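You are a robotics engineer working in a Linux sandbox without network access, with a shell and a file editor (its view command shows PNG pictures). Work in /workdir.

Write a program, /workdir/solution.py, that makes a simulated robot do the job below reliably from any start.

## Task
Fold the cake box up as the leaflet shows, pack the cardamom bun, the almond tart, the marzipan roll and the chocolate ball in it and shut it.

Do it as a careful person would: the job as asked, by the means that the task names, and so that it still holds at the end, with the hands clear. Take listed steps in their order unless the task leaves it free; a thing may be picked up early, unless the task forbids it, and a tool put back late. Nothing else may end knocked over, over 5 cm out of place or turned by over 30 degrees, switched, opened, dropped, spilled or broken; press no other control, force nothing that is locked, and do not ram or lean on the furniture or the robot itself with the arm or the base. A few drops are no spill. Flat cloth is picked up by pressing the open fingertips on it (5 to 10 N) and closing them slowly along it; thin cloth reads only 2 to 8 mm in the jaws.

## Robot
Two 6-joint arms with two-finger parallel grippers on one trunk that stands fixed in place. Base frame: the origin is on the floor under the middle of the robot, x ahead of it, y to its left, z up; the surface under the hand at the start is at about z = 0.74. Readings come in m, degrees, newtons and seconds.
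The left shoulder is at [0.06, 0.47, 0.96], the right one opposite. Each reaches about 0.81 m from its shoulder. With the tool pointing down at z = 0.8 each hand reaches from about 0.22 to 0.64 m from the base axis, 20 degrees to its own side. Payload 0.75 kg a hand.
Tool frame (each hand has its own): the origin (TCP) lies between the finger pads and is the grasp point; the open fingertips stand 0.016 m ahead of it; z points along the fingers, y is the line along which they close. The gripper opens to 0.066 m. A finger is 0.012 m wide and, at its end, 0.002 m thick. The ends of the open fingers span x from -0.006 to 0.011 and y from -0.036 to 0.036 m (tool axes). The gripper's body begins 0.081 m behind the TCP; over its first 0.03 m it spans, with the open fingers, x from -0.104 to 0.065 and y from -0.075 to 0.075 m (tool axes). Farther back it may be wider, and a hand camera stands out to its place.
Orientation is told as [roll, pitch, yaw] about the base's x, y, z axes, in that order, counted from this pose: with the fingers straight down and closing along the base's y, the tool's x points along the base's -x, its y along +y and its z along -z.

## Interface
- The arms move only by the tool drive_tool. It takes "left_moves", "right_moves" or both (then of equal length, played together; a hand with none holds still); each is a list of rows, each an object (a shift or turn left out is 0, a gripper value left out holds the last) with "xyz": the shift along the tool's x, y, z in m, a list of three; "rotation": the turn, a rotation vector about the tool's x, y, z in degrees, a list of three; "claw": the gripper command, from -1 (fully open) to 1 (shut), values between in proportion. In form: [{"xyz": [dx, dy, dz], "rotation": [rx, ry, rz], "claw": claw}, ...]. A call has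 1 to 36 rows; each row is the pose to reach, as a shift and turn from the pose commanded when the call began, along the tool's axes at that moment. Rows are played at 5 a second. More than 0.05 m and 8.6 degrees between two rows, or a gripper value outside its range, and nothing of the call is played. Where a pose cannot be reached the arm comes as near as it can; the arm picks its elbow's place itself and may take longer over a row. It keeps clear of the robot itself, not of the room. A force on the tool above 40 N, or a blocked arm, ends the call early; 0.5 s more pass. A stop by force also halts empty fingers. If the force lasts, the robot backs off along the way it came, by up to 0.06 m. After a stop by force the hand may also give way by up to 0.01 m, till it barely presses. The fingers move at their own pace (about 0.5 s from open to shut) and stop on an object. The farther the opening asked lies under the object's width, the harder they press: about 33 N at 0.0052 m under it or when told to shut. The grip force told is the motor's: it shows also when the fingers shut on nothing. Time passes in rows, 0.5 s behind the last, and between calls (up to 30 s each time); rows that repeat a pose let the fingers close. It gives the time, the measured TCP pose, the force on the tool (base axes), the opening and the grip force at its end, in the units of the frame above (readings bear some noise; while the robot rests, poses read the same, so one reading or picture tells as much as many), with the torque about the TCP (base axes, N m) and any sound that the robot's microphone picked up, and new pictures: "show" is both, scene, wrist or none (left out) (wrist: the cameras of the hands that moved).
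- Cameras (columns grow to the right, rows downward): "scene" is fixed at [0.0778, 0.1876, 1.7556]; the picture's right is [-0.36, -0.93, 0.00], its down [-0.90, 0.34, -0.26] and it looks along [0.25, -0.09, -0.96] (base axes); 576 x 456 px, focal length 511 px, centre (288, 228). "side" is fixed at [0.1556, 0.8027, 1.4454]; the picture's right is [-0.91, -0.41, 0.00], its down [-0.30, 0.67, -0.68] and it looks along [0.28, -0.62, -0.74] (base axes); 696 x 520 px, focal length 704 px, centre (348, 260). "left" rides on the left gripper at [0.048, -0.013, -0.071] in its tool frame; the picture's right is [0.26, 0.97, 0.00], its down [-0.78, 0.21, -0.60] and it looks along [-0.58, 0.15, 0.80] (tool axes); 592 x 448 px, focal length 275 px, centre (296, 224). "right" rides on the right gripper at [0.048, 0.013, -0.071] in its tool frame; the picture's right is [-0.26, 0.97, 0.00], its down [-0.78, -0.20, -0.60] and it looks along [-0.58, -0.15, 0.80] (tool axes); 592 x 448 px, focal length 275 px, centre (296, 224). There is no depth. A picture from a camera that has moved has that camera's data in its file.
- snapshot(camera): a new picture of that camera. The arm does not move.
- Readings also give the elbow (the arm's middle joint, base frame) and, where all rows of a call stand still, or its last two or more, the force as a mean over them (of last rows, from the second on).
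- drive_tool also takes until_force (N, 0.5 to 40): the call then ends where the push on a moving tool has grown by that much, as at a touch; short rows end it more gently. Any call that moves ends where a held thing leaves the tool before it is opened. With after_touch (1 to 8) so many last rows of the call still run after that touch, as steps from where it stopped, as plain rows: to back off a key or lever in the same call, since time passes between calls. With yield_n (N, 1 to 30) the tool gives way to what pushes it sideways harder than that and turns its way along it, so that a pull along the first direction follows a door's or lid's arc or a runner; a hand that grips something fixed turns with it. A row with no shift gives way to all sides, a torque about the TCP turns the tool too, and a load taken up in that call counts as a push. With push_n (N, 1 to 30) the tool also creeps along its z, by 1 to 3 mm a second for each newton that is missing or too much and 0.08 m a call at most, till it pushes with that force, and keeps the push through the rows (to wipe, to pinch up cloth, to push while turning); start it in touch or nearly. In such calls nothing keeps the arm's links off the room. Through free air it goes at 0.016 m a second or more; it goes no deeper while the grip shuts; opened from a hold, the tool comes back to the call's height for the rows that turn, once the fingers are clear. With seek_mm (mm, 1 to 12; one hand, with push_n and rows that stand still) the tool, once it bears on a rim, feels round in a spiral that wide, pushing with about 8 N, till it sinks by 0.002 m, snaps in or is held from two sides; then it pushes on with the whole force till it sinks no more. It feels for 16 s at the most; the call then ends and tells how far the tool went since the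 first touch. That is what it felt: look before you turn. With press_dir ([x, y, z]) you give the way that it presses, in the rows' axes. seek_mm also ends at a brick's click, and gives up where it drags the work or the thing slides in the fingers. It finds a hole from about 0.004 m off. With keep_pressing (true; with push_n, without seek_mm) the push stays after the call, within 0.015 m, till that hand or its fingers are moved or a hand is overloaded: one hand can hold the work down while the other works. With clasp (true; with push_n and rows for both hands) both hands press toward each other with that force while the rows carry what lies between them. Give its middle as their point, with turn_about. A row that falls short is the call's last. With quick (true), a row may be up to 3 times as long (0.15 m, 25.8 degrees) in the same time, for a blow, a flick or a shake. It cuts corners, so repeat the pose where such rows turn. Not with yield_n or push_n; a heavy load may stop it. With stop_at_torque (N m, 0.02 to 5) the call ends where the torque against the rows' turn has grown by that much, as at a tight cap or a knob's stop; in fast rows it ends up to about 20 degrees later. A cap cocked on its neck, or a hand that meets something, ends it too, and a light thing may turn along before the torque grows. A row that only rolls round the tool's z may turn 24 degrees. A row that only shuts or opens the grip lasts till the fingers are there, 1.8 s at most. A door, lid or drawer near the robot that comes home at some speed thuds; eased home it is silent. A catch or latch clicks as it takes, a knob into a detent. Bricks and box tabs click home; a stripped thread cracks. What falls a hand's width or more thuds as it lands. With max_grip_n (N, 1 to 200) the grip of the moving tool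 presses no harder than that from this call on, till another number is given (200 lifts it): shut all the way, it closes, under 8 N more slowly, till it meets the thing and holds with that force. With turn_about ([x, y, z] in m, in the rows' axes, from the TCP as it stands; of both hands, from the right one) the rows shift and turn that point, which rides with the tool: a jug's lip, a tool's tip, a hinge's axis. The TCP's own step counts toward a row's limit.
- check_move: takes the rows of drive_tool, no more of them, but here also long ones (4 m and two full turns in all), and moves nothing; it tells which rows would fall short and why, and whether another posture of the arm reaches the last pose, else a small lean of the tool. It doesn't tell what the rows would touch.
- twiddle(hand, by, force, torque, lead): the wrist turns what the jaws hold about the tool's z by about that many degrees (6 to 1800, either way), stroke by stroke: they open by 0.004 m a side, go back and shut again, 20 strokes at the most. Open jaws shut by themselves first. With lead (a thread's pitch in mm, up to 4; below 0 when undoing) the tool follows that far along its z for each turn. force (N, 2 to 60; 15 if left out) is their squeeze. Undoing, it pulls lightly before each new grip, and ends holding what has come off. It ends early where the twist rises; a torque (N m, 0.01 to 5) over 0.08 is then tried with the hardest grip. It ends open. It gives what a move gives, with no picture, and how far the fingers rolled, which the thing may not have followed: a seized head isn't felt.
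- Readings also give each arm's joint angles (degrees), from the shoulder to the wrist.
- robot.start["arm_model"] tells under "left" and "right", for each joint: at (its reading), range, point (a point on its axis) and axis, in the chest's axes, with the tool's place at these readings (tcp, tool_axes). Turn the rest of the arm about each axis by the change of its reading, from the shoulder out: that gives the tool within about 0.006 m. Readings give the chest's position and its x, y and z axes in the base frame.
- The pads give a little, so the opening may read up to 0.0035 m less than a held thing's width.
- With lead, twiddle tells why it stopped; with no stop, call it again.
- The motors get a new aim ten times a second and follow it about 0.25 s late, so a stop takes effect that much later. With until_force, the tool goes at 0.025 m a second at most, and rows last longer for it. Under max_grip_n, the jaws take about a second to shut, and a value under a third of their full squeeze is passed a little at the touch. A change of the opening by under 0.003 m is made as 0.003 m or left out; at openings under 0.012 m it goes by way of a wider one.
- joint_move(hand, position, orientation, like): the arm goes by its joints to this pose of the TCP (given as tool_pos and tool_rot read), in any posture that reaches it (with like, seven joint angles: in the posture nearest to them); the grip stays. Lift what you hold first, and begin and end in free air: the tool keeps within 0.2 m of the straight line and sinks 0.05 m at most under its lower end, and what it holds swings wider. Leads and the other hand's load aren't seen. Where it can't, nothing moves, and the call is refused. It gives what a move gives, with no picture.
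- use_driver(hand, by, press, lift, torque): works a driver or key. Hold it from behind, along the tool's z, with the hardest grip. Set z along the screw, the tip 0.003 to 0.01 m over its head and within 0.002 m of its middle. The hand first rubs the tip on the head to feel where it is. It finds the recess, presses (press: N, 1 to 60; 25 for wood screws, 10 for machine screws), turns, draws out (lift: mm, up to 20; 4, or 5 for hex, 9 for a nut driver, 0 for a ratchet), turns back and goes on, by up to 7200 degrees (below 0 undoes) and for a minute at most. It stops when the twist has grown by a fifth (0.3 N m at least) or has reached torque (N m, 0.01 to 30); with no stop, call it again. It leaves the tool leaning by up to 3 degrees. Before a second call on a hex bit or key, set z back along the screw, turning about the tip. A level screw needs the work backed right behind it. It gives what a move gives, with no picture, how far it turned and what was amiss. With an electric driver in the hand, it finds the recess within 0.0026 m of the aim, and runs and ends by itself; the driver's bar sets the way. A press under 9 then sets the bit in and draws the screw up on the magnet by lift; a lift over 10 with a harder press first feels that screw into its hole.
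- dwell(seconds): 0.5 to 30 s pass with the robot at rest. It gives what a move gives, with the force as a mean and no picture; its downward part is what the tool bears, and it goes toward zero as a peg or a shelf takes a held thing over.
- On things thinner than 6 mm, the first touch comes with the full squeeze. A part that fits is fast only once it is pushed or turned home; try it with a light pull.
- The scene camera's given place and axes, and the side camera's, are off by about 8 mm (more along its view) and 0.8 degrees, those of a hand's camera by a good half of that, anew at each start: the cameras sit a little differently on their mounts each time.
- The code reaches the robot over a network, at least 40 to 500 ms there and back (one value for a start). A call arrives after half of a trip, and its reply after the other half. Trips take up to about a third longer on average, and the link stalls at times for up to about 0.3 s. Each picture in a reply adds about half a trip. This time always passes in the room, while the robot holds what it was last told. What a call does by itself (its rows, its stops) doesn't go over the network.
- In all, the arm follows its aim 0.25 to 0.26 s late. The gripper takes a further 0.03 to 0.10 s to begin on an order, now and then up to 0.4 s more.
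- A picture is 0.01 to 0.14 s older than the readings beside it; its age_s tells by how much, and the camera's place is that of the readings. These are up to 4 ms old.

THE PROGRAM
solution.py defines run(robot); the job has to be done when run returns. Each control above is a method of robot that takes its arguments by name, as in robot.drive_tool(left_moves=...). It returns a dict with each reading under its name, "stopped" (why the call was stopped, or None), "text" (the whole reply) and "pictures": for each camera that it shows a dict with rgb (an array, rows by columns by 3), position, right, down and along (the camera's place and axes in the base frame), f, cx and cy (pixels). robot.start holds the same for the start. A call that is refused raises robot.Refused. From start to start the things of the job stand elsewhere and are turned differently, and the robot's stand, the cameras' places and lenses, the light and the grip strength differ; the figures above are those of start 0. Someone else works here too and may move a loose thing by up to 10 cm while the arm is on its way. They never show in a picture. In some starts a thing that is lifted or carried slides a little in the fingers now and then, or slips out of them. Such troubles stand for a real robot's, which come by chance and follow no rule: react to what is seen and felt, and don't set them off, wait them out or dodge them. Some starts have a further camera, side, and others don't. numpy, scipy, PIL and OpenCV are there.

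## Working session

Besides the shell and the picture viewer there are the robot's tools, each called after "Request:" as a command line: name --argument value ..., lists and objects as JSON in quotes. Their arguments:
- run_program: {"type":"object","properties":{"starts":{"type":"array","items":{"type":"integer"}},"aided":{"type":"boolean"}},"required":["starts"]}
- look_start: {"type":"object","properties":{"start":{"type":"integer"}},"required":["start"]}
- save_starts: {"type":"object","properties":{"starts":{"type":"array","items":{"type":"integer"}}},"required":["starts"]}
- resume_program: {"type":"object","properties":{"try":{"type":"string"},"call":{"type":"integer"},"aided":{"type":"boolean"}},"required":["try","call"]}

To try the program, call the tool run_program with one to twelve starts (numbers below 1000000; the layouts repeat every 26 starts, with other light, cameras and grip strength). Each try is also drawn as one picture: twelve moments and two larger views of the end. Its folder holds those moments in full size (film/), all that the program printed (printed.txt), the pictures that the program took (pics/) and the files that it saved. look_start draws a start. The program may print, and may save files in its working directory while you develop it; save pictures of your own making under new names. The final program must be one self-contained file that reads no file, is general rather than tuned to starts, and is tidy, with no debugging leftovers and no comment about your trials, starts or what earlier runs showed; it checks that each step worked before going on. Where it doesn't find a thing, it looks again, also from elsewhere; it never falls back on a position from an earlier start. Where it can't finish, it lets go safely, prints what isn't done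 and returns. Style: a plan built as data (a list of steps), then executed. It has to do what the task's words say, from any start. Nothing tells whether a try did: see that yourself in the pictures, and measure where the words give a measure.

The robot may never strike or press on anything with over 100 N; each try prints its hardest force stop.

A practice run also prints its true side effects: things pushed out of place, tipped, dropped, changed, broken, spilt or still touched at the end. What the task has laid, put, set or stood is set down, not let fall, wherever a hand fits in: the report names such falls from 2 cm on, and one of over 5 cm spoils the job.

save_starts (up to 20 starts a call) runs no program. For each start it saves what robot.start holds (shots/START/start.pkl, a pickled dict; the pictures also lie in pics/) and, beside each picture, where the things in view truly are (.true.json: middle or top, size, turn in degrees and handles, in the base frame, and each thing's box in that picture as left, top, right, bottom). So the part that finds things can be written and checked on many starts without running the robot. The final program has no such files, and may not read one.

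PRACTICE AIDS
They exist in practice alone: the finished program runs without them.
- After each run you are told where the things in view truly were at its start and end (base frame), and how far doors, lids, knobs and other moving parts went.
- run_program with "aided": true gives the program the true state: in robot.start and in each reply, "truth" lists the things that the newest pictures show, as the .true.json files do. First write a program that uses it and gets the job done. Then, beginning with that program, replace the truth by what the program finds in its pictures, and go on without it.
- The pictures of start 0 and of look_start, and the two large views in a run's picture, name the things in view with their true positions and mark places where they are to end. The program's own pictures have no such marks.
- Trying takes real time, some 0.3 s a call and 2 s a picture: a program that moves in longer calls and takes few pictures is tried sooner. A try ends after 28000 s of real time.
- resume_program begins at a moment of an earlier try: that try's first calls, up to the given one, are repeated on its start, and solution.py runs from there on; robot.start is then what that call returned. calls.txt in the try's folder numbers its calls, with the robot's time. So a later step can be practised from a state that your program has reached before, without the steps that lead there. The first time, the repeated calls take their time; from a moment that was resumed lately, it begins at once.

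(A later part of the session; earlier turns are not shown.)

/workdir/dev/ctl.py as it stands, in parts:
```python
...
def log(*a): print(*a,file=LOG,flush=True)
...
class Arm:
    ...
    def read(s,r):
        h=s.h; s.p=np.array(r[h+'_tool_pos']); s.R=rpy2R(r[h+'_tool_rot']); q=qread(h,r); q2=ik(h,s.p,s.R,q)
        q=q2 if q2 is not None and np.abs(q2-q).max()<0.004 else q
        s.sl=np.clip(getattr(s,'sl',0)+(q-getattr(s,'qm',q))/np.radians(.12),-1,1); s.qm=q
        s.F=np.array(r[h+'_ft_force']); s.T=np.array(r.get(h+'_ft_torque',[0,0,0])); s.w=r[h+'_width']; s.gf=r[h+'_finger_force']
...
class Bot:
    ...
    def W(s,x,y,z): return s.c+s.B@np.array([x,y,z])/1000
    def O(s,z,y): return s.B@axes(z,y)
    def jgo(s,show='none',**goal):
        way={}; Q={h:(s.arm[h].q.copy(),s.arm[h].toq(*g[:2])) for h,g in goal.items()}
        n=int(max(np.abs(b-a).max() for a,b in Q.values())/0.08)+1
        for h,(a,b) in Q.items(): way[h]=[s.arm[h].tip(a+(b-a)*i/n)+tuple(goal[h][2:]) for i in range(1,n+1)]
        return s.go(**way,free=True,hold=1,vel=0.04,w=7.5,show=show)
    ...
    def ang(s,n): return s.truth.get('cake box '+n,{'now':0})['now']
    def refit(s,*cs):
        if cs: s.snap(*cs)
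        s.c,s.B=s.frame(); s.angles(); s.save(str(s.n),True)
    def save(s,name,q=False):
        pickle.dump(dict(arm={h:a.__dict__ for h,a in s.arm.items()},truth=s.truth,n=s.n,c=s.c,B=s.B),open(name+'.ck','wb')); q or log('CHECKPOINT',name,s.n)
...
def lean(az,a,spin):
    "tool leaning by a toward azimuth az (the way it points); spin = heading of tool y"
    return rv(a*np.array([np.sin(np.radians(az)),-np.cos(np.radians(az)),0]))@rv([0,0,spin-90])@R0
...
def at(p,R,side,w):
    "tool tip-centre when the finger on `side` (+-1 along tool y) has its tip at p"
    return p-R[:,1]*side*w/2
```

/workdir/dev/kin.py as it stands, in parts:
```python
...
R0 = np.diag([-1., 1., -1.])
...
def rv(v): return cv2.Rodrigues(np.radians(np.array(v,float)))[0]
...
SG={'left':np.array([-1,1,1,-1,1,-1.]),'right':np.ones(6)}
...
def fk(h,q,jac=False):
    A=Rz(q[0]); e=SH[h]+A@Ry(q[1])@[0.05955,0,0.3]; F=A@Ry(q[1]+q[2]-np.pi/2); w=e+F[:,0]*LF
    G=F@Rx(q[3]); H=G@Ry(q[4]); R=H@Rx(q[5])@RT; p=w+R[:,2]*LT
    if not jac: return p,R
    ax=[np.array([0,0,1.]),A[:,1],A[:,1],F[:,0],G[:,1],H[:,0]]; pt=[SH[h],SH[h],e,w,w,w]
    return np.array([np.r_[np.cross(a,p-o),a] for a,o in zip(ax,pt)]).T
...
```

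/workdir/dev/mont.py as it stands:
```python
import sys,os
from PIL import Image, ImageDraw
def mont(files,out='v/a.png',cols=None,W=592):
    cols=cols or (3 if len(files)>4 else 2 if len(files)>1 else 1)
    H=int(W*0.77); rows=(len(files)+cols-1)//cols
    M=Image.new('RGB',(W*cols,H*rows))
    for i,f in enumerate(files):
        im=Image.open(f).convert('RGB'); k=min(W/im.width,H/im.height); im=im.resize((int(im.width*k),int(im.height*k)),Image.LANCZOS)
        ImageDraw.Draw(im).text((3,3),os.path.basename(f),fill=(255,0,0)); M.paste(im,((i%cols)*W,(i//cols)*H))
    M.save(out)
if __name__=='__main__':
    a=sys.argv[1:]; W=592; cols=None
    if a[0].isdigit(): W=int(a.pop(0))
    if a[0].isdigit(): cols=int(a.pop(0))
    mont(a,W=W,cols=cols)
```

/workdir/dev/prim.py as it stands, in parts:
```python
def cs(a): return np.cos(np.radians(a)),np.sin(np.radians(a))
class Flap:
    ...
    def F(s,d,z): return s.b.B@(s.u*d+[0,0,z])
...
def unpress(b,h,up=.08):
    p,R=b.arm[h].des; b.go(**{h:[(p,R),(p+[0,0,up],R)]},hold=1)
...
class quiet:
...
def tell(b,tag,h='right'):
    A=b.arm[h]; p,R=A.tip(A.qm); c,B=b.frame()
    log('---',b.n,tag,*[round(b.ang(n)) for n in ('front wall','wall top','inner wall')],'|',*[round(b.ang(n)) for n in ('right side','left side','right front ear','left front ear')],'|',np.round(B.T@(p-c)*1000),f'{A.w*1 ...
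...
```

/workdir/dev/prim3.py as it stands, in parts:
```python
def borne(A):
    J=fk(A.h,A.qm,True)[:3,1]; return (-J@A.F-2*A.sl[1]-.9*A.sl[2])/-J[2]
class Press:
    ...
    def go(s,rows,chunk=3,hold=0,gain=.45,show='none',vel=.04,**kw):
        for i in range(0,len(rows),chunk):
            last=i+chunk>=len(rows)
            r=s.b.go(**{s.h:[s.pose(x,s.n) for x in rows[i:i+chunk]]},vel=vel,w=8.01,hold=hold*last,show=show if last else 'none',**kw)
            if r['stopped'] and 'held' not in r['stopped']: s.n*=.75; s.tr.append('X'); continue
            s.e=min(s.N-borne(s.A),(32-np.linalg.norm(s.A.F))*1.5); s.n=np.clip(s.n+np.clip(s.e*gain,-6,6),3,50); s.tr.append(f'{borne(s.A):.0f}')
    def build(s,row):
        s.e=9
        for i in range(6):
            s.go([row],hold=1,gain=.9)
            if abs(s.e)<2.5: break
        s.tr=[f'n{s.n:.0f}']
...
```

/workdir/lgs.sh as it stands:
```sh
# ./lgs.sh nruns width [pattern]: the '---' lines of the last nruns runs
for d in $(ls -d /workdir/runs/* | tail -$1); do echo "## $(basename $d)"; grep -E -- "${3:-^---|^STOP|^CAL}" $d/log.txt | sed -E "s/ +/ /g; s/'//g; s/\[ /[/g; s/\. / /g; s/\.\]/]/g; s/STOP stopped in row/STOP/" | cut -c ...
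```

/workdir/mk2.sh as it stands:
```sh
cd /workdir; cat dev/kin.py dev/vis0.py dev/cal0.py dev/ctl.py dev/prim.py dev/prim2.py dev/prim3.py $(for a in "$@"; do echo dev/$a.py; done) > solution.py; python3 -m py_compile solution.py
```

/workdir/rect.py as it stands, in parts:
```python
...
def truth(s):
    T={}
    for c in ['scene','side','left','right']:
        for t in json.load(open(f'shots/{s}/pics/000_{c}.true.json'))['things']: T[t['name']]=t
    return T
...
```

View /workdir/v/a.png

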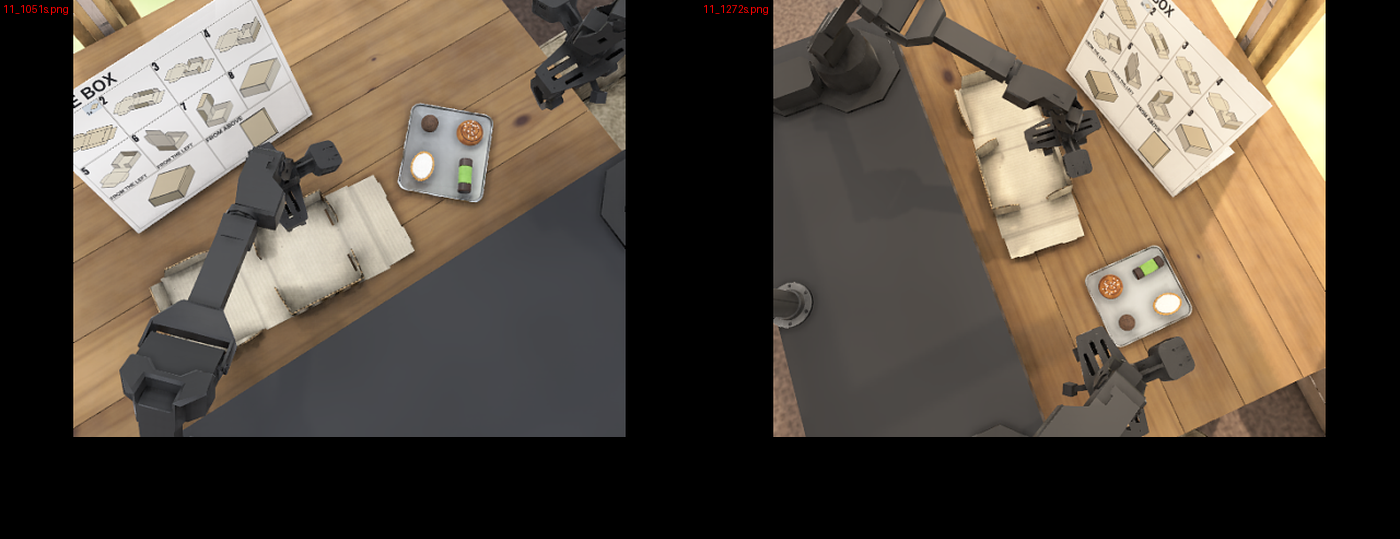

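```bash
cd /workdir; cat > dev/prim4.py <<'E'
def auto(robot,*cks):
    "the checkpoint whose time fits robot.start"
    def t(c):
        d,n=c.split('/'); return float([l for l in open(f'/workdir/runs/{d}/calls.txt') if l.split()[0]==n][0].split()[1])
    return load(robot,min(cks,key=lambda c:abs(t(c)-robot.start['time_s'])))
def anchor(b,x=0,y=45,N=22,a=27):
    p=b.W(x,y,3); R=b.B@lean(-90,a,90); b.jgo(left=(p+[0,0,.08],R,0)); b.go(left=[(p+[0,0,.01],R)],free=True,hold=1); b.go(left=[(p,R)],vel=.004)
    P=Press(b,'left',N,lambda row,n:(p,R,None,[0,0,-n])); P.build(0); return P
V=lambda a: np.array(cs(a))
def wedge(b,x0=0,lam=42,spin=90):
    f=Flap(b,'front wall',x0,-76.5,-90,61,spin,'right')
    def row(u,z,Fu=0,Fz=0): return (f.at(u,z),f.O(-lam),.066,f.F(Fu,Fz),f.sg*.033)
    e=60+54*cs(b.ang('inner wall')+b.ang('wall top'))[0]
    p,R,_,_,o=row(e+8,70); b.jgo(right=(p-R[:,1]*o,R,.066)); b.go(right=[row(e+8,14)],free=True,hold=1,vel=.02)
    arc=lambda a: row(*(48*V(a)+2*V(a-90)+[0,1.5]),*(min(5,a/8)*V(a+90)))
    for tag,rows in (('in',[row(e+6,4),row(e-12,4)]),('up',[row(88,22,-1,2)]),('root',[row(66,4,-2,0)]),('w30',[row(57,8,-2,2),row(49,18,-2,3),arc(30)]),('w60',[arc(45),arc(60)]),('w88',[arc(75),arc(88)])):
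        b.go(right=rows,vel=.01,hold=2 if tag!='w88' else 10,show='wrist'); tell(b,tag)
    b.go(right=[row(*(48*V(a)+2*V(a-90)+[0,1.5])) for a in (70,50)]+[row(50,34),row(95,85)],vel=.02,hold=1,show='wrist'); tell(b,'free')
def over(b,x0=-50,ell=36,spin=270,G=9):
    f=Flap(b,'front wall',x0,-76.5,-90,61,spin,'right'); A=b.arm['right']
    def row(u,z,lam,w,Fu=0,Fz=0,g=None): return (f.at(u,z),f.O(-lam),(w if g is None else g)/1000,f.F(Fu,Fz),-f.sg*w/2000)
    def cfg(h0,rel,lam,w=None,F=4,out=0):
        h1=max(min(10,(rel-22)/2),rel-117); psi=h0+rel; H1=53.2*V(h0)+[0,1.5]; H2=H1+6.7*V(h0+h1)
        p=H2+ell*V(psi)+(out+3.5+(52-ell)*np.tan(np.radians(np.clip(113-lam-psi,0,40))))*V(psi-90)
        if w is None: j=V(-lam); n=V(h0-90); w=max((H1+2*n-p)@j,(2-(p-[0,1.5])@n)/(j@n))
        return row(*p,lam,w,*(F*V(min(psi+90,h0+185))))
    h0=b.ang('front wall'); rel=b.ang('inner wall')+b.ang('wall top')
    p,R=cfg(h0,rel,30,0,0,20)[:2]; b.go(right=[(b.arm['right'].des[0]+[0,0,.03],b.arm['right'].des[1])]); b.jgo(right=(p+[0,0,.07],R,0)); b.go(right=[(p,R)],free=True,hold=1,vel=.02)
    steps=[('h88',[cfg(h0+5,rel+3,30,0,1),cfg(70,rel+12,30,0,3),cfg(88,max(55,rel+20),30,0)],{}),
        ('r90',[cfg(89,70,27,30),cfg(89,90,22,None)],{}),('r120',[cfg(89,105,17,None),cfg(89,120,12)],dict(max_grip_n=14)),
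        ('r150',[cfg(89,135,7,F=6),cfg(89,150,3,F=8)],{}),('r170',[cfg(90,160,0,F=7),cfg(90,170,0,F=5)],{}),
        ('squeeze',[row(-8,16,0,9,0,-4,g=0)],dict(max_grip_n=G))]
    for tag,rows,kw in steps:
        r=b.go(right=rows,vel=.008,hold=4,show='wrist',**kw); tell(b,tag); b.save(str(b.n),True)
        if r['stopped'] and 'held' not in r['stopped']: return False
    return True
def ridge(b,u=-5):
    unpress(b,'left',.09); b.refit('scene'); tell(b,'unanchored')
    for x,az,a in ((60,-90,20),(65,-115,25),(70,-125,30),(75,-135,30),(75,-110,35)):
        p=b.W(x,-76.5-u,59.5); R=b.B@lean(az,a,180)
        try: b.jgo(left=(p+[0,0,.03],R,0)); b.go(left=[(p+[0,0,.008],R)],free=True,hold=1,show='wrist'); break
        except ValueError as e: log('---',x,az,a,str(e)[:150])
    b.go(left=[(p,R)],vel=.004)
    for n in (8,14,20,26,32):
        b.go(left=[(p-[0,0,n/10000],R,None,b.B@[0,.15*n,-n])],hold=3,show='wrist'); tell(b,f'press{n} {borne(b.arm["left"]):.0f}','left')
    b.save(str(b.n),True); b.go(left=[(p,R),(p+[0,0,.05],R)],hold=1,show='wrist'); tell(b,'unpressed')
    p,R=b.arm['right'].des; b.go(right=[(p,R,.014),(p,R,.022)],hold=3,show='wrist',max_grip_n=200); tell(b,'open'); b.save(str(b.n),True)
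E
cat > dev/e44.py <<'E'
def run(robot):
    b=auto(robot,'062_start28/989','062_start45/1181','062_start48/1554')
    with quiet():
      try:
        anchor(b,-20); b.refit('scene'); tell(b,'anchored'); wedge(b); b.refit('scene')
        if over(b): ridge(b)
      except ValueError as e: log('---',b.n,str(e)[:300])
E
cat > dry2.py <<'E'
import sys,os,re,numpy as np
os.chdir('/tmp'); sys.path.insert(0,'/workdir'); import solution as S
class R:
    def __init__(s,t): s.start={'time_s':t}; s.b=None
    def rd(s):
        r=dict(text='',stopped=None,time_s=0)
        for h,a in s.b.arm.items():
            p,Rm=S.fk(h,a.q); q=np.degrees(a.q*S.SG[h]); r.update({h+'_tool_pos':p,h+'_tool_rot':S.Rot.from_matrix(Rm@S.R0.T).as_euler('xyz',degrees=True),h+'_joint angles':np.insert(q,2,0),h+'_ft_force':-a.push,h+'_width':.03,h+'_finger_force':5})
        return r
    def check_move(s,**k): return {'text':''}
    def drive_tool(s,**k):
        if '-v' in sys.argv:
            for h in S.SH:
                if h+'_moves' in k: print(h,np.round(np.degrees(s.b.arm[h].q)))
        return s.rd()
    def snapshot(s,camera): return dict(s.rd(),pictures={camera:{}})
    def dwell(s,**k): return s.rd()
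r=R(float(sys.argv[1])); l=S.load
def load(*a): r.b=l(*a); return r.b
S.load=load; S.run(r); os.system("tail -%s log.txt | cut -c1-150"%(sys.argv[2] if len(sys.argv)>2 else 5))
E
sed -i 's/dev\/prim3.py/dev\/prim3.py dev\/prim4.py/' mk2.sh; ./mk2.sh e44; head -3 runs/062_start28/calls.txt; python3 dry2.py 1272 3 -v | awk 'NR%2==0' | tail -42
```

```text
1 0.2 s check_move
2 4.4 s drive_tool
3 4.8 s snapshot
TEXT ['']
left [-40.  16. 121. -39.  33.  -3.]
left [-40.  28. 122. -57.  24.  17.]
left [-40.  28. 122. -57.  24.  17.]
right [ 52.  24. 112.  73.  18.  -1.]
right [ 54.  36. 107.  95.  16. -23.]
right [56. 40. 99. 82. 15. -8.]
right [58. 40. 89. 53. 17. 24.]
right [ 54.  26. 106.  61.  19.  13.]
right [  61.   28.  111.   38.   14. -141.]
```

```bash
cd /workdir; python3 dry2.py 1272 60 -v | grep -v TEXT | tail -52
```

```text
--- 1002 anchored 0 2 13 | 87 89 83 85 | [  33. -502.  240.] 30.0/5 [0. 0. 0.] box [346. 151.] -9 
--- 1008 in 0 2 13 | 87 89 83 85 | [  -0. -152.   26.] 30.0/5 [0. 0. 0.] box [346. 151.] -9 
--- 1010 up 0 2 13 | 87 89 83 85 | [  -0. -140.   44.] 30.0/5 [ 0. -1. -2.] box [346. 151.] -9 
--- 1012 root 0 2 13 | 87 89 83 85 | [  -0. -118.   26.] 30.0/5 [ 0. -2.  0.] box [346. 151.] -9 
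--- 1014 w30 0 2 13 | 87 89 83 85 | [ -0. -95.  46.] 30.0/5 [ 0. -2. -3.] box [346. 151.] -9 
--- 1016 w60 0 2 13 | 87 89 83 85 | [ -0. -78.  64.] 30.0/5 [ 0. -4. -2.] box [346. 151.] -9 
--- 1018 w88 0 2 13 | 87 89 83 85 | [ -0. -56.  71.] 30.0/5 [ 0. -5. -0.] box [346. 151.] -9 
--- 1020 free 0 2 13 | 87 89 83 85 | [  -0. -147.  107.] 30.0/5 [0. 0. 0.] box [346. 151.] -9 
--- 1027 right out of reach [ 0.2681 -0.0195  0.7151] [  61.4495   38.2559  110.2144   71.92      8.2206 -175.7144]
left [-40.  16. 121. -39.  33.  -3.]
left [-40.  27. 122. -54.  25.  14.]
left [-40.  28. 122. -57.  24.  17.]
left [-40.  28. 122. -57.  24.  17.]
left [-40.  28. 122. -57.  24.  17.]
left [-40.  28. 122. -57.  24.  17.]
right [ 52.  24. 112.  73.  18.  -1.]
right [ 52.  33. 112.  97.  17. -27.]
right [ 54.  36. 107.  95.  16. -23.]
right [ 54.  35. 105.  84.  16. -11.]
right [56. 40. 99. 82. 15. -8.]
right [57. 40. 93. 65. 16. 11.]
right [58. 40. 89. 53. 17. 24.]
right [59. 42. 82. 44. 20. 34.]
right [ 54.  26. 106.  61.  19.  13.]
right [ 54.  22. 104.  51.  21.  23.]
right [  61.   28.  111.   38.   14. -141.]
right [  61.   28.  111.   38.   14. -141.]
```

```bash
cd /workdir; python3 - <<'E'
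s=open('dev/prim4.py').read()
s=s.replace("V=lambda a: np.array(cs(a))","V=lambda a: np.array(cs(a))\ndef aslant(f,lam): return f.O(-lam)@rv([0,f.sg*min(10,lam/3),0])")
s=s.replace("f.O(-lam),.066","aslant(f,lam),.066").replace("f.O(-lam),(w if","aslant(f,lam),(w if")
open('dev/prim4.py','w').write(s)
s=open('dry2.py').read()
s=s.replace("def load(*a): r.b=l(*a); return r.b","def load(*a):\n    r.b=l(*a); r.b.frame=lambda: (r.b.c,r.b.B); return r.b\nif hasattr(S,'wedge'):\n    w0=S.wedge\n    def wedge(b,*a,**k): w0(b,*a,**k); b.truth['cake box front wall']['now']=48\n    S.wedge=wedge")
open('dry2.py','w').write(s)
E
./mk2.sh e44; python3 dry2.py 1272 3 -v | grep -v TEXT | tail -34
```

```text
left [-40.  28. 122. -57.  24.  17.]
left [-40.  28. 122. -57.  24.  17.]
left [-40.  28. 122. -57.  24.  17.]
left [-40.  28. 122. -57.  24.  17.]
right [ 51.  19. 123. 102.  11. -34.]
right [ 51.  28. 123. 133.  16. -66.]
right [ 53.  31. 119. 135.  14. -66.]
right [ 54.  29. 117. 125.  11. -56.]
right [ 56.  34. 112. 129.  11. -58.]
right [ 57.  34. 107. 107.   7. -34.]
right [ 58.  33. 103.  78.   6.  -4.]
right [60. 35. 98. 54.  7. 21.]
right [ 54.  19. 118.  81.  10. -12.]
right [ 54.  15. 117.  59.  11.  11.]
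right [  63.   12.  116.    4.   19. -110.]
right [  63.   12.  116.    4.   19. -110.]
right [  63.   21.  119.    9.    7. -115.]
right [ 68.  33.  92.  -3.  22. -99.]
right [  68.   37.   87.   -0.   31. -103.]
right [  68.   44.   74.    0.   48. -105.]
right [  67.   51.   62.    1.   62. -105.]
right [  67.   53.   59.    1.   67. -106.]
right [  67.   53.   60.    1.   65. -106.]
left [-40.  14. 121. -38.  35.  -5.]
left [ -48.   36.   81.  -18.   49. -124.]
left [ -48.   38.   82.  -18.   47. -122.]
left [ -48.   39.   82.  -19.   46. -122.]
left [ -48.   39.   82.  -19.   45. -122.]
left [ -48.   39.   82.  -19.   45. -122.]
left [ -48.   39.   82.  -19.   45. -122.]
left [ -48.   39.   83.  -19.   45. -122.]
left [ -48.   39.   83.  -19.   45. -122.]
left [ -48.   34.   80.  -17.   52. -125.]
right [  67.   53.   60.    1.   65. -106.]
```

```bash
cd /workdir; sed -i 's/rv(\[0,f.sg\*min(10,lam\/3),0\])/rv([0,-f.sg*min(10,lam\/3),0])/' dev/prim4.py; ./mk2.sh e44; python3 dry2.py 1272 3 -v | grep right | tail -22
```

```text
right [ 42.  25. 112.  68.  37.  -7.]
right [ 42.  33. 112.  78.  34. -20.]
right [ 44.  36. 108.  78.  33. -19.]
right [ 45.  35. 106.  74.  34. -12.]
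right [ 47.  39. 101.  75.  32. -11.]
right [49. 39. 96. 68. 33. -2.]
right [50. 38. 92. 63. 34.  5.]
right [52. 40. 87. 59. 35. 12.]
right [ 45.  25. 107.  63.  37.   0.]
right [ 45.  22. 106.  59.  39.   7.]
right [  53.   17.  108.   39.   39. -148.]
right [  53.   17.  108.   39.   39. -148.]
right [  53.   25.  111.   49.   31. -161.]
right [  60.   37.   84.   34.   39. -138.]
right [  62.   40.   80.   23.   42. -126.]
right [  64.   46.   71.   10.   53. -114.]
right [  67.   51.   61.    3.   63. -107.]
right [  67.   53.   59.    1.   67. -106.]
right [  67.   53.   60.    1.   65. -106.]
right [  67.   53.   60.    1.   65. -106.]
```

```bash
cd /workdir; sed -i 's/min(10,lam\/3)/min(7,lam\/4)/' dev/prim4.py; ./mk2.sh e44
```

```text
(no output)
```

Request:
resume_program --try "062_start45" --call 1181 --aided true

```text
start 45: the program ran to its end; ended at 1132 s after 74 calls; force stops 27, the hardest at 47 N; side effects: cake box front is still touched; cake box inner is still touched; picture: runs/063_start45/film.png
truly, at the start (base frame, m): cake box middle [0.314, 0.13, 0.741], turned -5.0 degrees; cardamom bun middle [0.374, -0.297, 0.757], turned 47.0 degrees; cake box inside top [0.314, 0.132, 0.743], turned -5.0 degrees; almond tart middle [0.364, -0.173, 0.757], turned 131.0 degrees; marzipan roll middle [0.304, -0.236, 0.756], turned 142.0 degrees; chocolate ball middle [0.433, -0.238, 0.759], turned 47.0 degrees; cake box front wall middle [0.305, 0.027, 0.741], turned to -0.0 degrees (shut 90.0, open 0.0); cake box wall top middle [0.303, -0.002, 0.741], turned to -0.0 degrees (shut 90.0, open 0.0); cake box right front ear middle [0.423, 0.018, 0.741], turned to -0.0 degrees (shut 90.0, open 0.0); cake box inner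 wall middle [0.3, -0.032, 0.741], turned to -0.0 degrees (shut 90.0, open 0.0); cake box right side middle [0.432, 0.12, 0.741], turned to -0.0 degrees (shut 90.0, open 0.0); cake box left front ear middle [0.188, 0.038, 0.741], turned to -0.0 degrees (shut 90.0, open 0.0); cake box left side middle [0.196, 0.14, 0.741], turned to -0.0 degrees (shut 90.0, open 0.0); cake box back wall middle [0.323, 0.233, 0.741], turned to -0.0 degrees (shut 90.0, open 0.0); cake tray middle [0.367, -0.236, 0.745], turned 47.0 degrees; cake box right back ear middle [0.44, 0.223, 0.741], turned to 0.0 degrees (shut 90.0, open 0.0)
truly, at the end (base frame, m): cake box middle [0.341, 0.107, 0.741], turned -4.0 degrees; cardamom bun middle [0.374, -0.297, 0.757], turned 47.0 degrees; cake box inside top [0.341, 0.109, 0.743], turned -4.0 degrees; almond tart middle [0.364, -0.173, 0.757], turned 131.0 degrees; marzipan roll middle [0.304, -0.236, 0.756], turned 142.0 degrees; chocolate ball middle [0.433, -0.238, 0.759], turned 47.0 degrees; cake box left front ear middle [0.274, 0.038, 0.768], turned to 89.5 degrees (shut 90.0, open 0.0); cake box inner wall middle [0.337, 0.046, 0.77], turned to 67.5 degrees (shut 90.0, open 0.0); cake box front wall middle [0.335, 0.03, 0.768], turned to 88.8 degrees (shut 90.0, open 0.0); cake box wall top middle [0.336, 0.033, 0.794], turned to 92.2 degrees (shut 90.0, open 0.0); cake box left side middle [0.249, 0.113, 0.768], turned to 90.0 degrees (shut 90.0, open 0.0); cake box right front ear middle [0.398, 0.03, 0.768], turned to 89.6 degrees (shut 90.0, open 0.0); cake box right side middle [0.432, 0.101, 0.768], turned to 89.4 degrees (shut 90.0, open 0.0); cake box left back ear middle [0.283, 0.188, 0.768], turned to 82.7 degrees (shut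 90.0, open 0.0); cake box right back ear middle [0.409, 0.181, 0.768], turned to 79.8 degrees (shut 90.0, open 0.0); cake box back wall middle [0.347, 0.21, 0.742], turned to -0.0 degrees (shut 90.0, open 0.0)
truly, parts that move: cake box front wall turns from 90 (shut) to 0 (open) degrees: -0 at the start, -0.1 to 91.2 on the way, 88.8 at the end; cake box wall top turns from 90 (shut) to 0 (open) degrees: -0 at the start, -0 to 97 on the way, 92.2 at the end; cake box right front ear turns from 90 (shut) to 0 (open) degrees: -0 at the start, -25.4 to 146.6 on the way, 89.6 at the end; cake box inner wall turns from 90 (shut) to 0 (open) degrees: -0 at the start, -0 to 70.2 on the way, 67.5 at the end; cake box right side turns from 90 (shut) to 0 (open) degrees: -0 at the start, -0 to 145.4 on the way, 89.4 at the end; cake box left front ear turns from 90 (shut) to 0 (open) degrees: -0 at the start, -58.5 to 152.8 on the way, 89.5 at the end; cake box left side turns from 90 (shut) to 0 (open) degrees: -0 at the start, -0 to 154.8 on the way, 90 at the end; cake box back wall turns from 90 (shut) to 0 (open) degrees: -0 at the start, -0.7 to 0.3 on the way, -0 at the end
```

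```bash
cd /workdir; ./lgs.sh 1 170 '^---|^STOP|^TEXT'
```

```text
## 063_start45
--- 1192 anchored 0 2 9 | 87 89 83 86 | [2 -463 247] 65.9/0 [0 0 -1] box [333 109] -5 
--- 1198 in 0 3 9 | 87 89 83 86 | [1 -153 24] 65.9/0 [-5 -10 5] box [333 109] -5 
--- 1200 up 8 9 17 | 87 89 83 86 | [1 -139 47] 65.9/0 [-1 -4 -8] box [333 110] -5 
--- 1202 root 9 9 17 | 87 89 83 86 | [-2 -116 26] 65.9/0 [-6 -12 5] box [333 110] -5 
--- 1204 w30 36 6 12 | 87 89 83 86 | [-2 -92 48] 65.9/0 [-1 -6 -9] box [333 110] -5 
--- 1206 w60 68 4 12 | 84 89 86 88 | [-6 -71 68] 65.9/0 [-0 -6 -9] box [333 110] -5 
--- 1208 w88 91 4 12 | 84 88 100 111 | [-10 -52 75] 65.9/0 [-8 -22 7] box [333 111] -5 
--- 1210 free 48 4 12 | 84 88 83 87 | [-1 -148 107] 65.9/0 [8 11 -7] box [334 111] -5 
--- 1221 h88 91 21 26 | 83 88 94 100 | [-55 -56 78] 0.0/18 [-5 -16 5] box [334 111] -5 
--- 1223 r90 86 58 30 | 83 88 90 89 | [-51 -64 55] 42.9/1 [-7 -13 6] box [334 111] -5 
--- 1225 r120 86 83 34 | 88 88 89 89 | [-52 -64 42] 37.0/1 [-6 -13 5] box [334 111] -5 
--- 1227 r150 89 97 63 | 90 90 90 90 | [-51 -71 23] 27.0/3 [-3 -3 5] box [334 111] -5 
--- 1229 r170 89 96 64 | 90 90 90 90 | [-51 -68 24] 20.0/12 [1 15 4] box [334 111] -5 
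--- 1231 squeeze 89 96 64 | 90 90 90 90 | [-50 -68 23] 20.0/8 [4 19 11] box [334 111] -5 
--- 1234 unanchored 89 96 64 | 90 90 90 90 | [-51 -68 23] 20.0/8 [4 16 12] box [334 111] -5 
--- 60 -90 20 left hand would fall short: row 26, 27 (row 26: the arm would meet the other arm; short by 0.004 m and 4.0 degrees; no clear posture reaches the last
--- 1243 press8 -6 89 96 64 | 90 90 90 90 | [68 -52 39] 0.0/20 [-8 6 3] box [334 111] -5 
--- 1245 press14 2 89 96 64 | 90 90 90 90 | [71 -41 31] 0.0/20 [-1 -3 7] box [334 111] -5 
--- 1247 press20 10 89 96 64 | 90 90 90 90 | [69 -36 27] 0.0/20 [-1 -8 14] box [334 111] -5 
--- 1249 press26 14 89 94 66 | 90 90 90 90 | [66 -28 22] 0.0/20 [-7 -9 20] box [337 110] -3 
--- 1251 press32 19 89 92 70 | 89 90 90 90 | [63 -18 17] 0.0/20 [-12 -10 25] box [341 109] -3 
--- 1253 unpressed 89 92 70 | 89 90 90 90 | [-51 -68 23] 19.6/7 [4 5 10] box [341 109] -3 
--- 1255 open 89 92 68 | 89 90 90 90 | [-53 -67 22] 21.8/3 [-1 -6 4] box [341 107] -4 
```

```bash
cd /workdir
tail -2 runs/063_start45/calls.txt; ls runs/063_start45/pics | grep png | sort -n | tail -22 | tr '\n' ' '; python3 dev/mont.py 560 3 $(ls runs/063_start45/pics/*.png | sort -t/ -k4 -n | tail -13 | awk 'NR==1||NR==2||NR==3||NR==5||NR==6||NR==13')
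```

```text
1254 1130.0 s check_move
1255 1131.8 s drive_tool
1258_right.png 1260_right.png 1262_right.png 1264_right.png 1266_right.png 1268_right.png 1269_scene.png 1279_right.png 1281_right.png 1283_right.png 1285_right.png 1287_right.png 1289_right.png 1292_scene.png 1297_left.png 1301_left.png 1303_left.png 1305_left.png 1307_left.png 1309_left.png 1311_left.png 1313_right.png 
```

View /workdir/v/a.png

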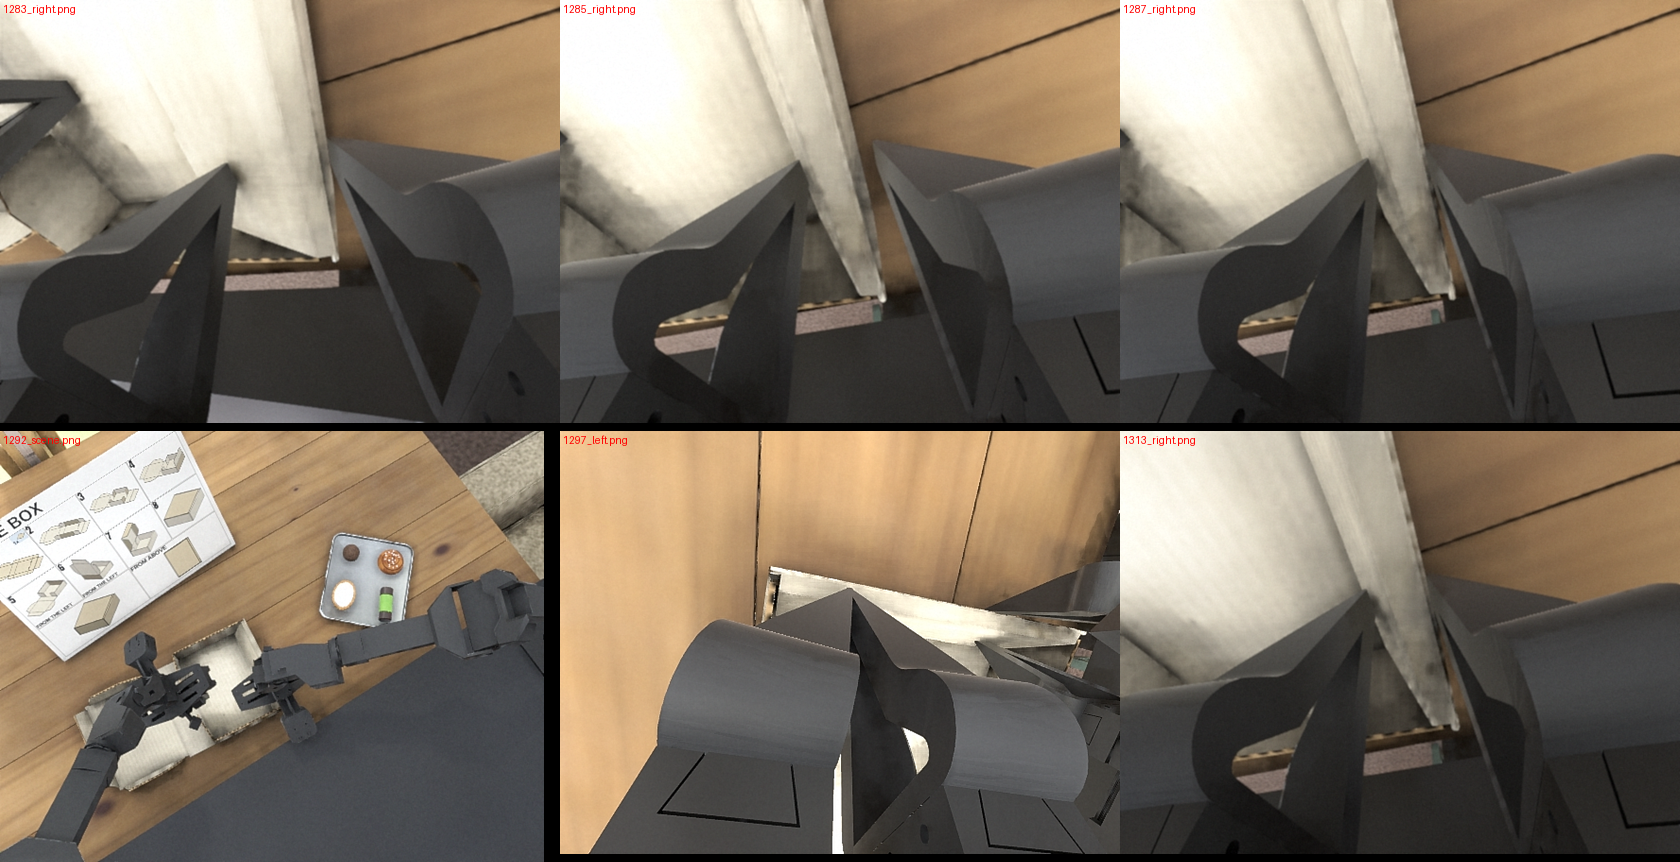

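```bash
cd /workdir; python3 - <<'E'
s=open('dev/prim4.py').read()
s=s.replace("        h1=max(min(10,(rel-22)/2),rel-117); psi","        ell=np.interp(rel,[90,120,155],[28,36,46]); h1=min(90,(rel-20)*.65); psi")
s=s.replace("""('r170',[cfg(90,160,0,F=7),cfg(90,170,0,F=5)],{}),
        ('squeeze',[row(-8,16,0,9,0,-4,g=0)],dict(max_grip_n=G))]""","""('low',[row(-27,10,0,31,0,-3)],{}),
        ('sq15',[row(-22,10,0,24,0,-1,g=0)],dict(max_grip_n=15)),('sq22',[row(-16,10,0,18,g=0)],dict(max_grip_n=22)),('sq33',[row(-9,10,0,10,g=0)],dict(max_grip_n=200))]""")
s=s.replace("hold=4,show='wrist',**kw); tell(b,tag); b.save(str(b.n),True)","hold=4,show='wrist',**kw); tell(b,tag); b.save(str(b.n),True)\n        if 'click' in r['text']: break")
s+='''
def unstraddle(b):
    p,R=b.arm['right'].des; b.go(right=[(p,R,.014),(p,R,.022)],hold=3,show='wrist',max_grip_n=200); tell(b,'open')
    b.go(right=[(p,R,.04),(p+[0,0,.1],R)],hold=3,show='wrist'); tell(b,'up'); unpress(b,'left',.09); b.refit('scene'); tell(b,'free')
'''
open('dev/prim4.py','w').write(s)
E
sed -i 's/if over(b): ridge(b)/over(b); unstraddle(b)/' dev/e44.py; ./mk2.sh e44; python3 dry2.py 1051 3 | tail -2
```

```text
TEXT ['']
--- 1244 free 48 2 9 | 87 89 83 86 | [-50. -73. 110.] 30.0/5 [0. 0. 0.] box [334. 109.] -5 
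```

Request:
resume_program --try "062_start45" --call 1181 --aided true

```text
start 45: the program ran to its end; ended at 1120 s after 61 calls; force stops 0; side effects: none; picture: runs/064_start45/film.png
truly, at the start (base frame, m): cake box middle [0.314, 0.13, 0.741], turned -5.0 degrees; cardamom bun middle [0.374, -0.297, 0.757], turned 47.0 degrees; cake box inside top [0.314, 0.132, 0.743], turned -5.0 degrees; almond tart middle [0.364, -0.173, 0.757], turned 131.0 degrees; marzipan roll middle [0.304, -0.236, 0.756], turned 142.0 degrees; chocolate ball middle [0.433, -0.238, 0.759], turned 47.0 degrees; cake box front wall middle [0.305, 0.027, 0.741], turned to -0.0 degrees (shut 90.0, open 0.0); cake box wall top middle [0.303, -0.002, 0.741], turned to -0.0 degrees (shut 90.0, open 0.0); cake box right front ear middle [0.423, 0.018, 0.741], turned to -0.0 degrees (shut 90.0, open 0.0); cake box inner wall middle [0.3, -0.032, 0.741], turned to -0.0 degrees (shut 90.0, open 0.0); cake box right side middle [0.432, 0.12, 0.741], turned to -0.0 degrees (shut 90.0, open 0.0); cake box left front ear middle [0.188, 0.038, 0.741], turned to -0.0 degrees (shut 90.0, open 0.0); cake box left side middle [0.196, 0.14, 0.741], turned to -0.0 degrees (shut 90.0, open 0.0); cake box back wall middle [0.323, 0.233, 0.741], turned to -0.0 degrees (shut 90.0, open 0.0); cake tray middle [0.367, -0.236, 0.745], turned 47.0 degrees; cake box right back ear middle [0.44, 0.223, 0.741], turned to 0.0 degrees (shut 90.0, open 0.0)
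truly, at the end (base frame, m): cake box middle [0.334, 0.111, 0.742], turned -5.0 degrees; cardamom bun middle [0.374, -0.297, 0.757], turned 47.0 degrees; cake box inside top [0.334, 0.113, 0.743], turned -5.0 degrees; almond tart middle [0.364, -0.173, 0.757], turned 131.0 degrees; marzipan roll middle [0.304, -0.236, 0.756], turned 142.0 degrees; chocolate ball middle [0.433, -0.238, 0.759], turned 47.0 degrees; cake box wall top middle [0.328, 0.038, 0.795], turned to 78.4 degrees (shut 90.0, open 0.0); cake box left front ear middle [0.266, 0.043, 0.768], turned to 89.6 degrees (shut 90.0, open 0.0); cake box left back ear middle [0.279, 0.193, 0.768], turned to 82.8 degrees (shut 90.0, open 0.0); cake box inner wall middle [0.328, 0.041, 0.77], turned to 100.7 degrees (shut 90.0, open 0.0); cake box front wall middle [0.328, 0.034, 0.768], turned to 89.6 degrees (shut 90.0, open 0.0); cake box right back ear middle [0.404, 0.184, 0.769], turned to 79.9 degrees (shut 90.0, open 0.0); cake box back wall middle [0.343, 0.214, 0.742], turned to -0.0 degrees (shut 90.0, open 0.0); cake box left side middle [0.243, 0.119, 0.768], turned to 90.0 degrees (shut 90.0, open 0.0); cake box right side middle [0.426, 0.103, 0.768], turned to 88.7 degrees (shut 90.0, open 0.0); cake box right front ear middle [0.391, 0.032, 0.769], turned to 89.6 degrees (shut 90.0, open 0.0)
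truly, parts that move: cake box front wall turns from 90 (shut) to 0 (open) degrees: -0 at the start, -0 to 91.2 on the way, 89.6 at the end; cake box wall top turns from 90 (shut) to 0 (open) degrees: -0 at the start, -0 to 97.4 on the way, 78.4 at the end; cake box right front ear turns from 90 (shut) to 0 (open) degrees: -0 at the start, -0 to 97 on the way, 89.6 at the end; cake box inner wall turns from 90 (shut) to 0 (open) degrees: -0 at the start, -0 to 109.6 on the way, 100.7 at the end; cake box right side turns from 90 (shut) to 0 (open) degrees: -0 at the start, -0 to 90.4 on the way, 88.7 at the end; cake box left front ear turns from 90 (shut) to 0 (open) degrees: -0 at the start, -0 to 107.5 on the way, 89.6 at the end; cake box left side turns from 90 (shut) to 0 (open) degrees: -0 at the start, -0 to 90 on the way, 90 at the end; cake box back wall turns from 90 (shut) to 0 (open) degrees: -0 at the start, -0.2 to -0 on the way, -0 at the end
```

```bash
cd /workdir; ./lgs.sh 1 170 '^---|^STOP|^TEXT' | tail -18
```

```text
--- 1198 in 0 3 9 | 87 89 83 86 | [0 -153 24] 65.9/0 [-6 -10 4] box [334 109] -5 
--- 1200 up 8 9 17 | 87 89 83 86 | [2 -138 46] 65.9/0 [-1 -4 -8] box [334 109] -5 
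--- 1202 root 8 9 17 | 87 89 83 86 | [-3 -117 26] 65.9/0 [-6 -12 5] box [334 110] -5 
--- 1204 w30 35 6 12 | 87 89 83 86 | [-3 -93 48] 65.9/0 [-1 -5 -9] box [334 110] -5 
--- 1206 w60 70 4 12 | 84 89 86 88 | [-8 -70 69] 65.9/0 [-1 -7 -7] box [334 110] -5 
--- 1208 w88 91 4 12 | 84 88 97 104 | [-11 -52 75] 65.9/0 [-8 -22 7] box [334 111] -5 
--- 1210 free 47 4 12 | 84 88 83 87 | [-1 -149 107] 65.9/0 [7 11 -7] box [334 111] -5 
--- 1221 h88 91 21 25 | 83 88 97 108 | [-56 -61 74] 0.0/18 [-6 -19 5] box [334 111] -5 
--- 1223 r90 86 60 29 | 83 88 91 89 | [-53 -66 55] 37.4/1 [-7 -13 7] box [335 111] -5 
--- 1225 r120 90 96 28 | 90 90 93 90 | [-52 -65 34] 41.4/0 [-6 -16 4] box [335 111] -5 
--- 1227 r150 90 97 61 | 90 90 90 90 | [-50 -69 11] 34.8/1 [-6 -15 7] box [335 111] -5 
--- 1229 low 89 97 63 | 90 90 90 90 | [-51 -67 8] 31.1/1 [-6 -17 6] box [335 111] -5 
--- 1231 sq15 89 89 74 | 90 90 90 90 | [-51 -66 8] 23.3/13 [6 22 -0] box [335 111] -5 
--- 1233 sq22 90 69 108 | 89 90 90 90 | [-51 -72 9] 11.5/18 [3 13 -2] box [335 111] -5 
--- 1235 sq33 90 71 109 | 89 90 90 90 | [-51 -73 8] 8.5/18 [6 25 -4] box [335 112] -5 
--- 1237 open 90 78 102 | 89 90 90 90 | [-50 -77 7] 22.6/0 [6 21 -4] box [335 112] -5 
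--- 1239 up 90 78 101 | 89 90 90 90 | [-50 -78 106] 40.3/0 [-2 -4 -7] box [335 112] -5 
--- 1242 free 90 78 101 | 89 90 90 90 | [-49 -77 107] 40.3/0 [-0 -1 -6] box [334 111] -5 
```

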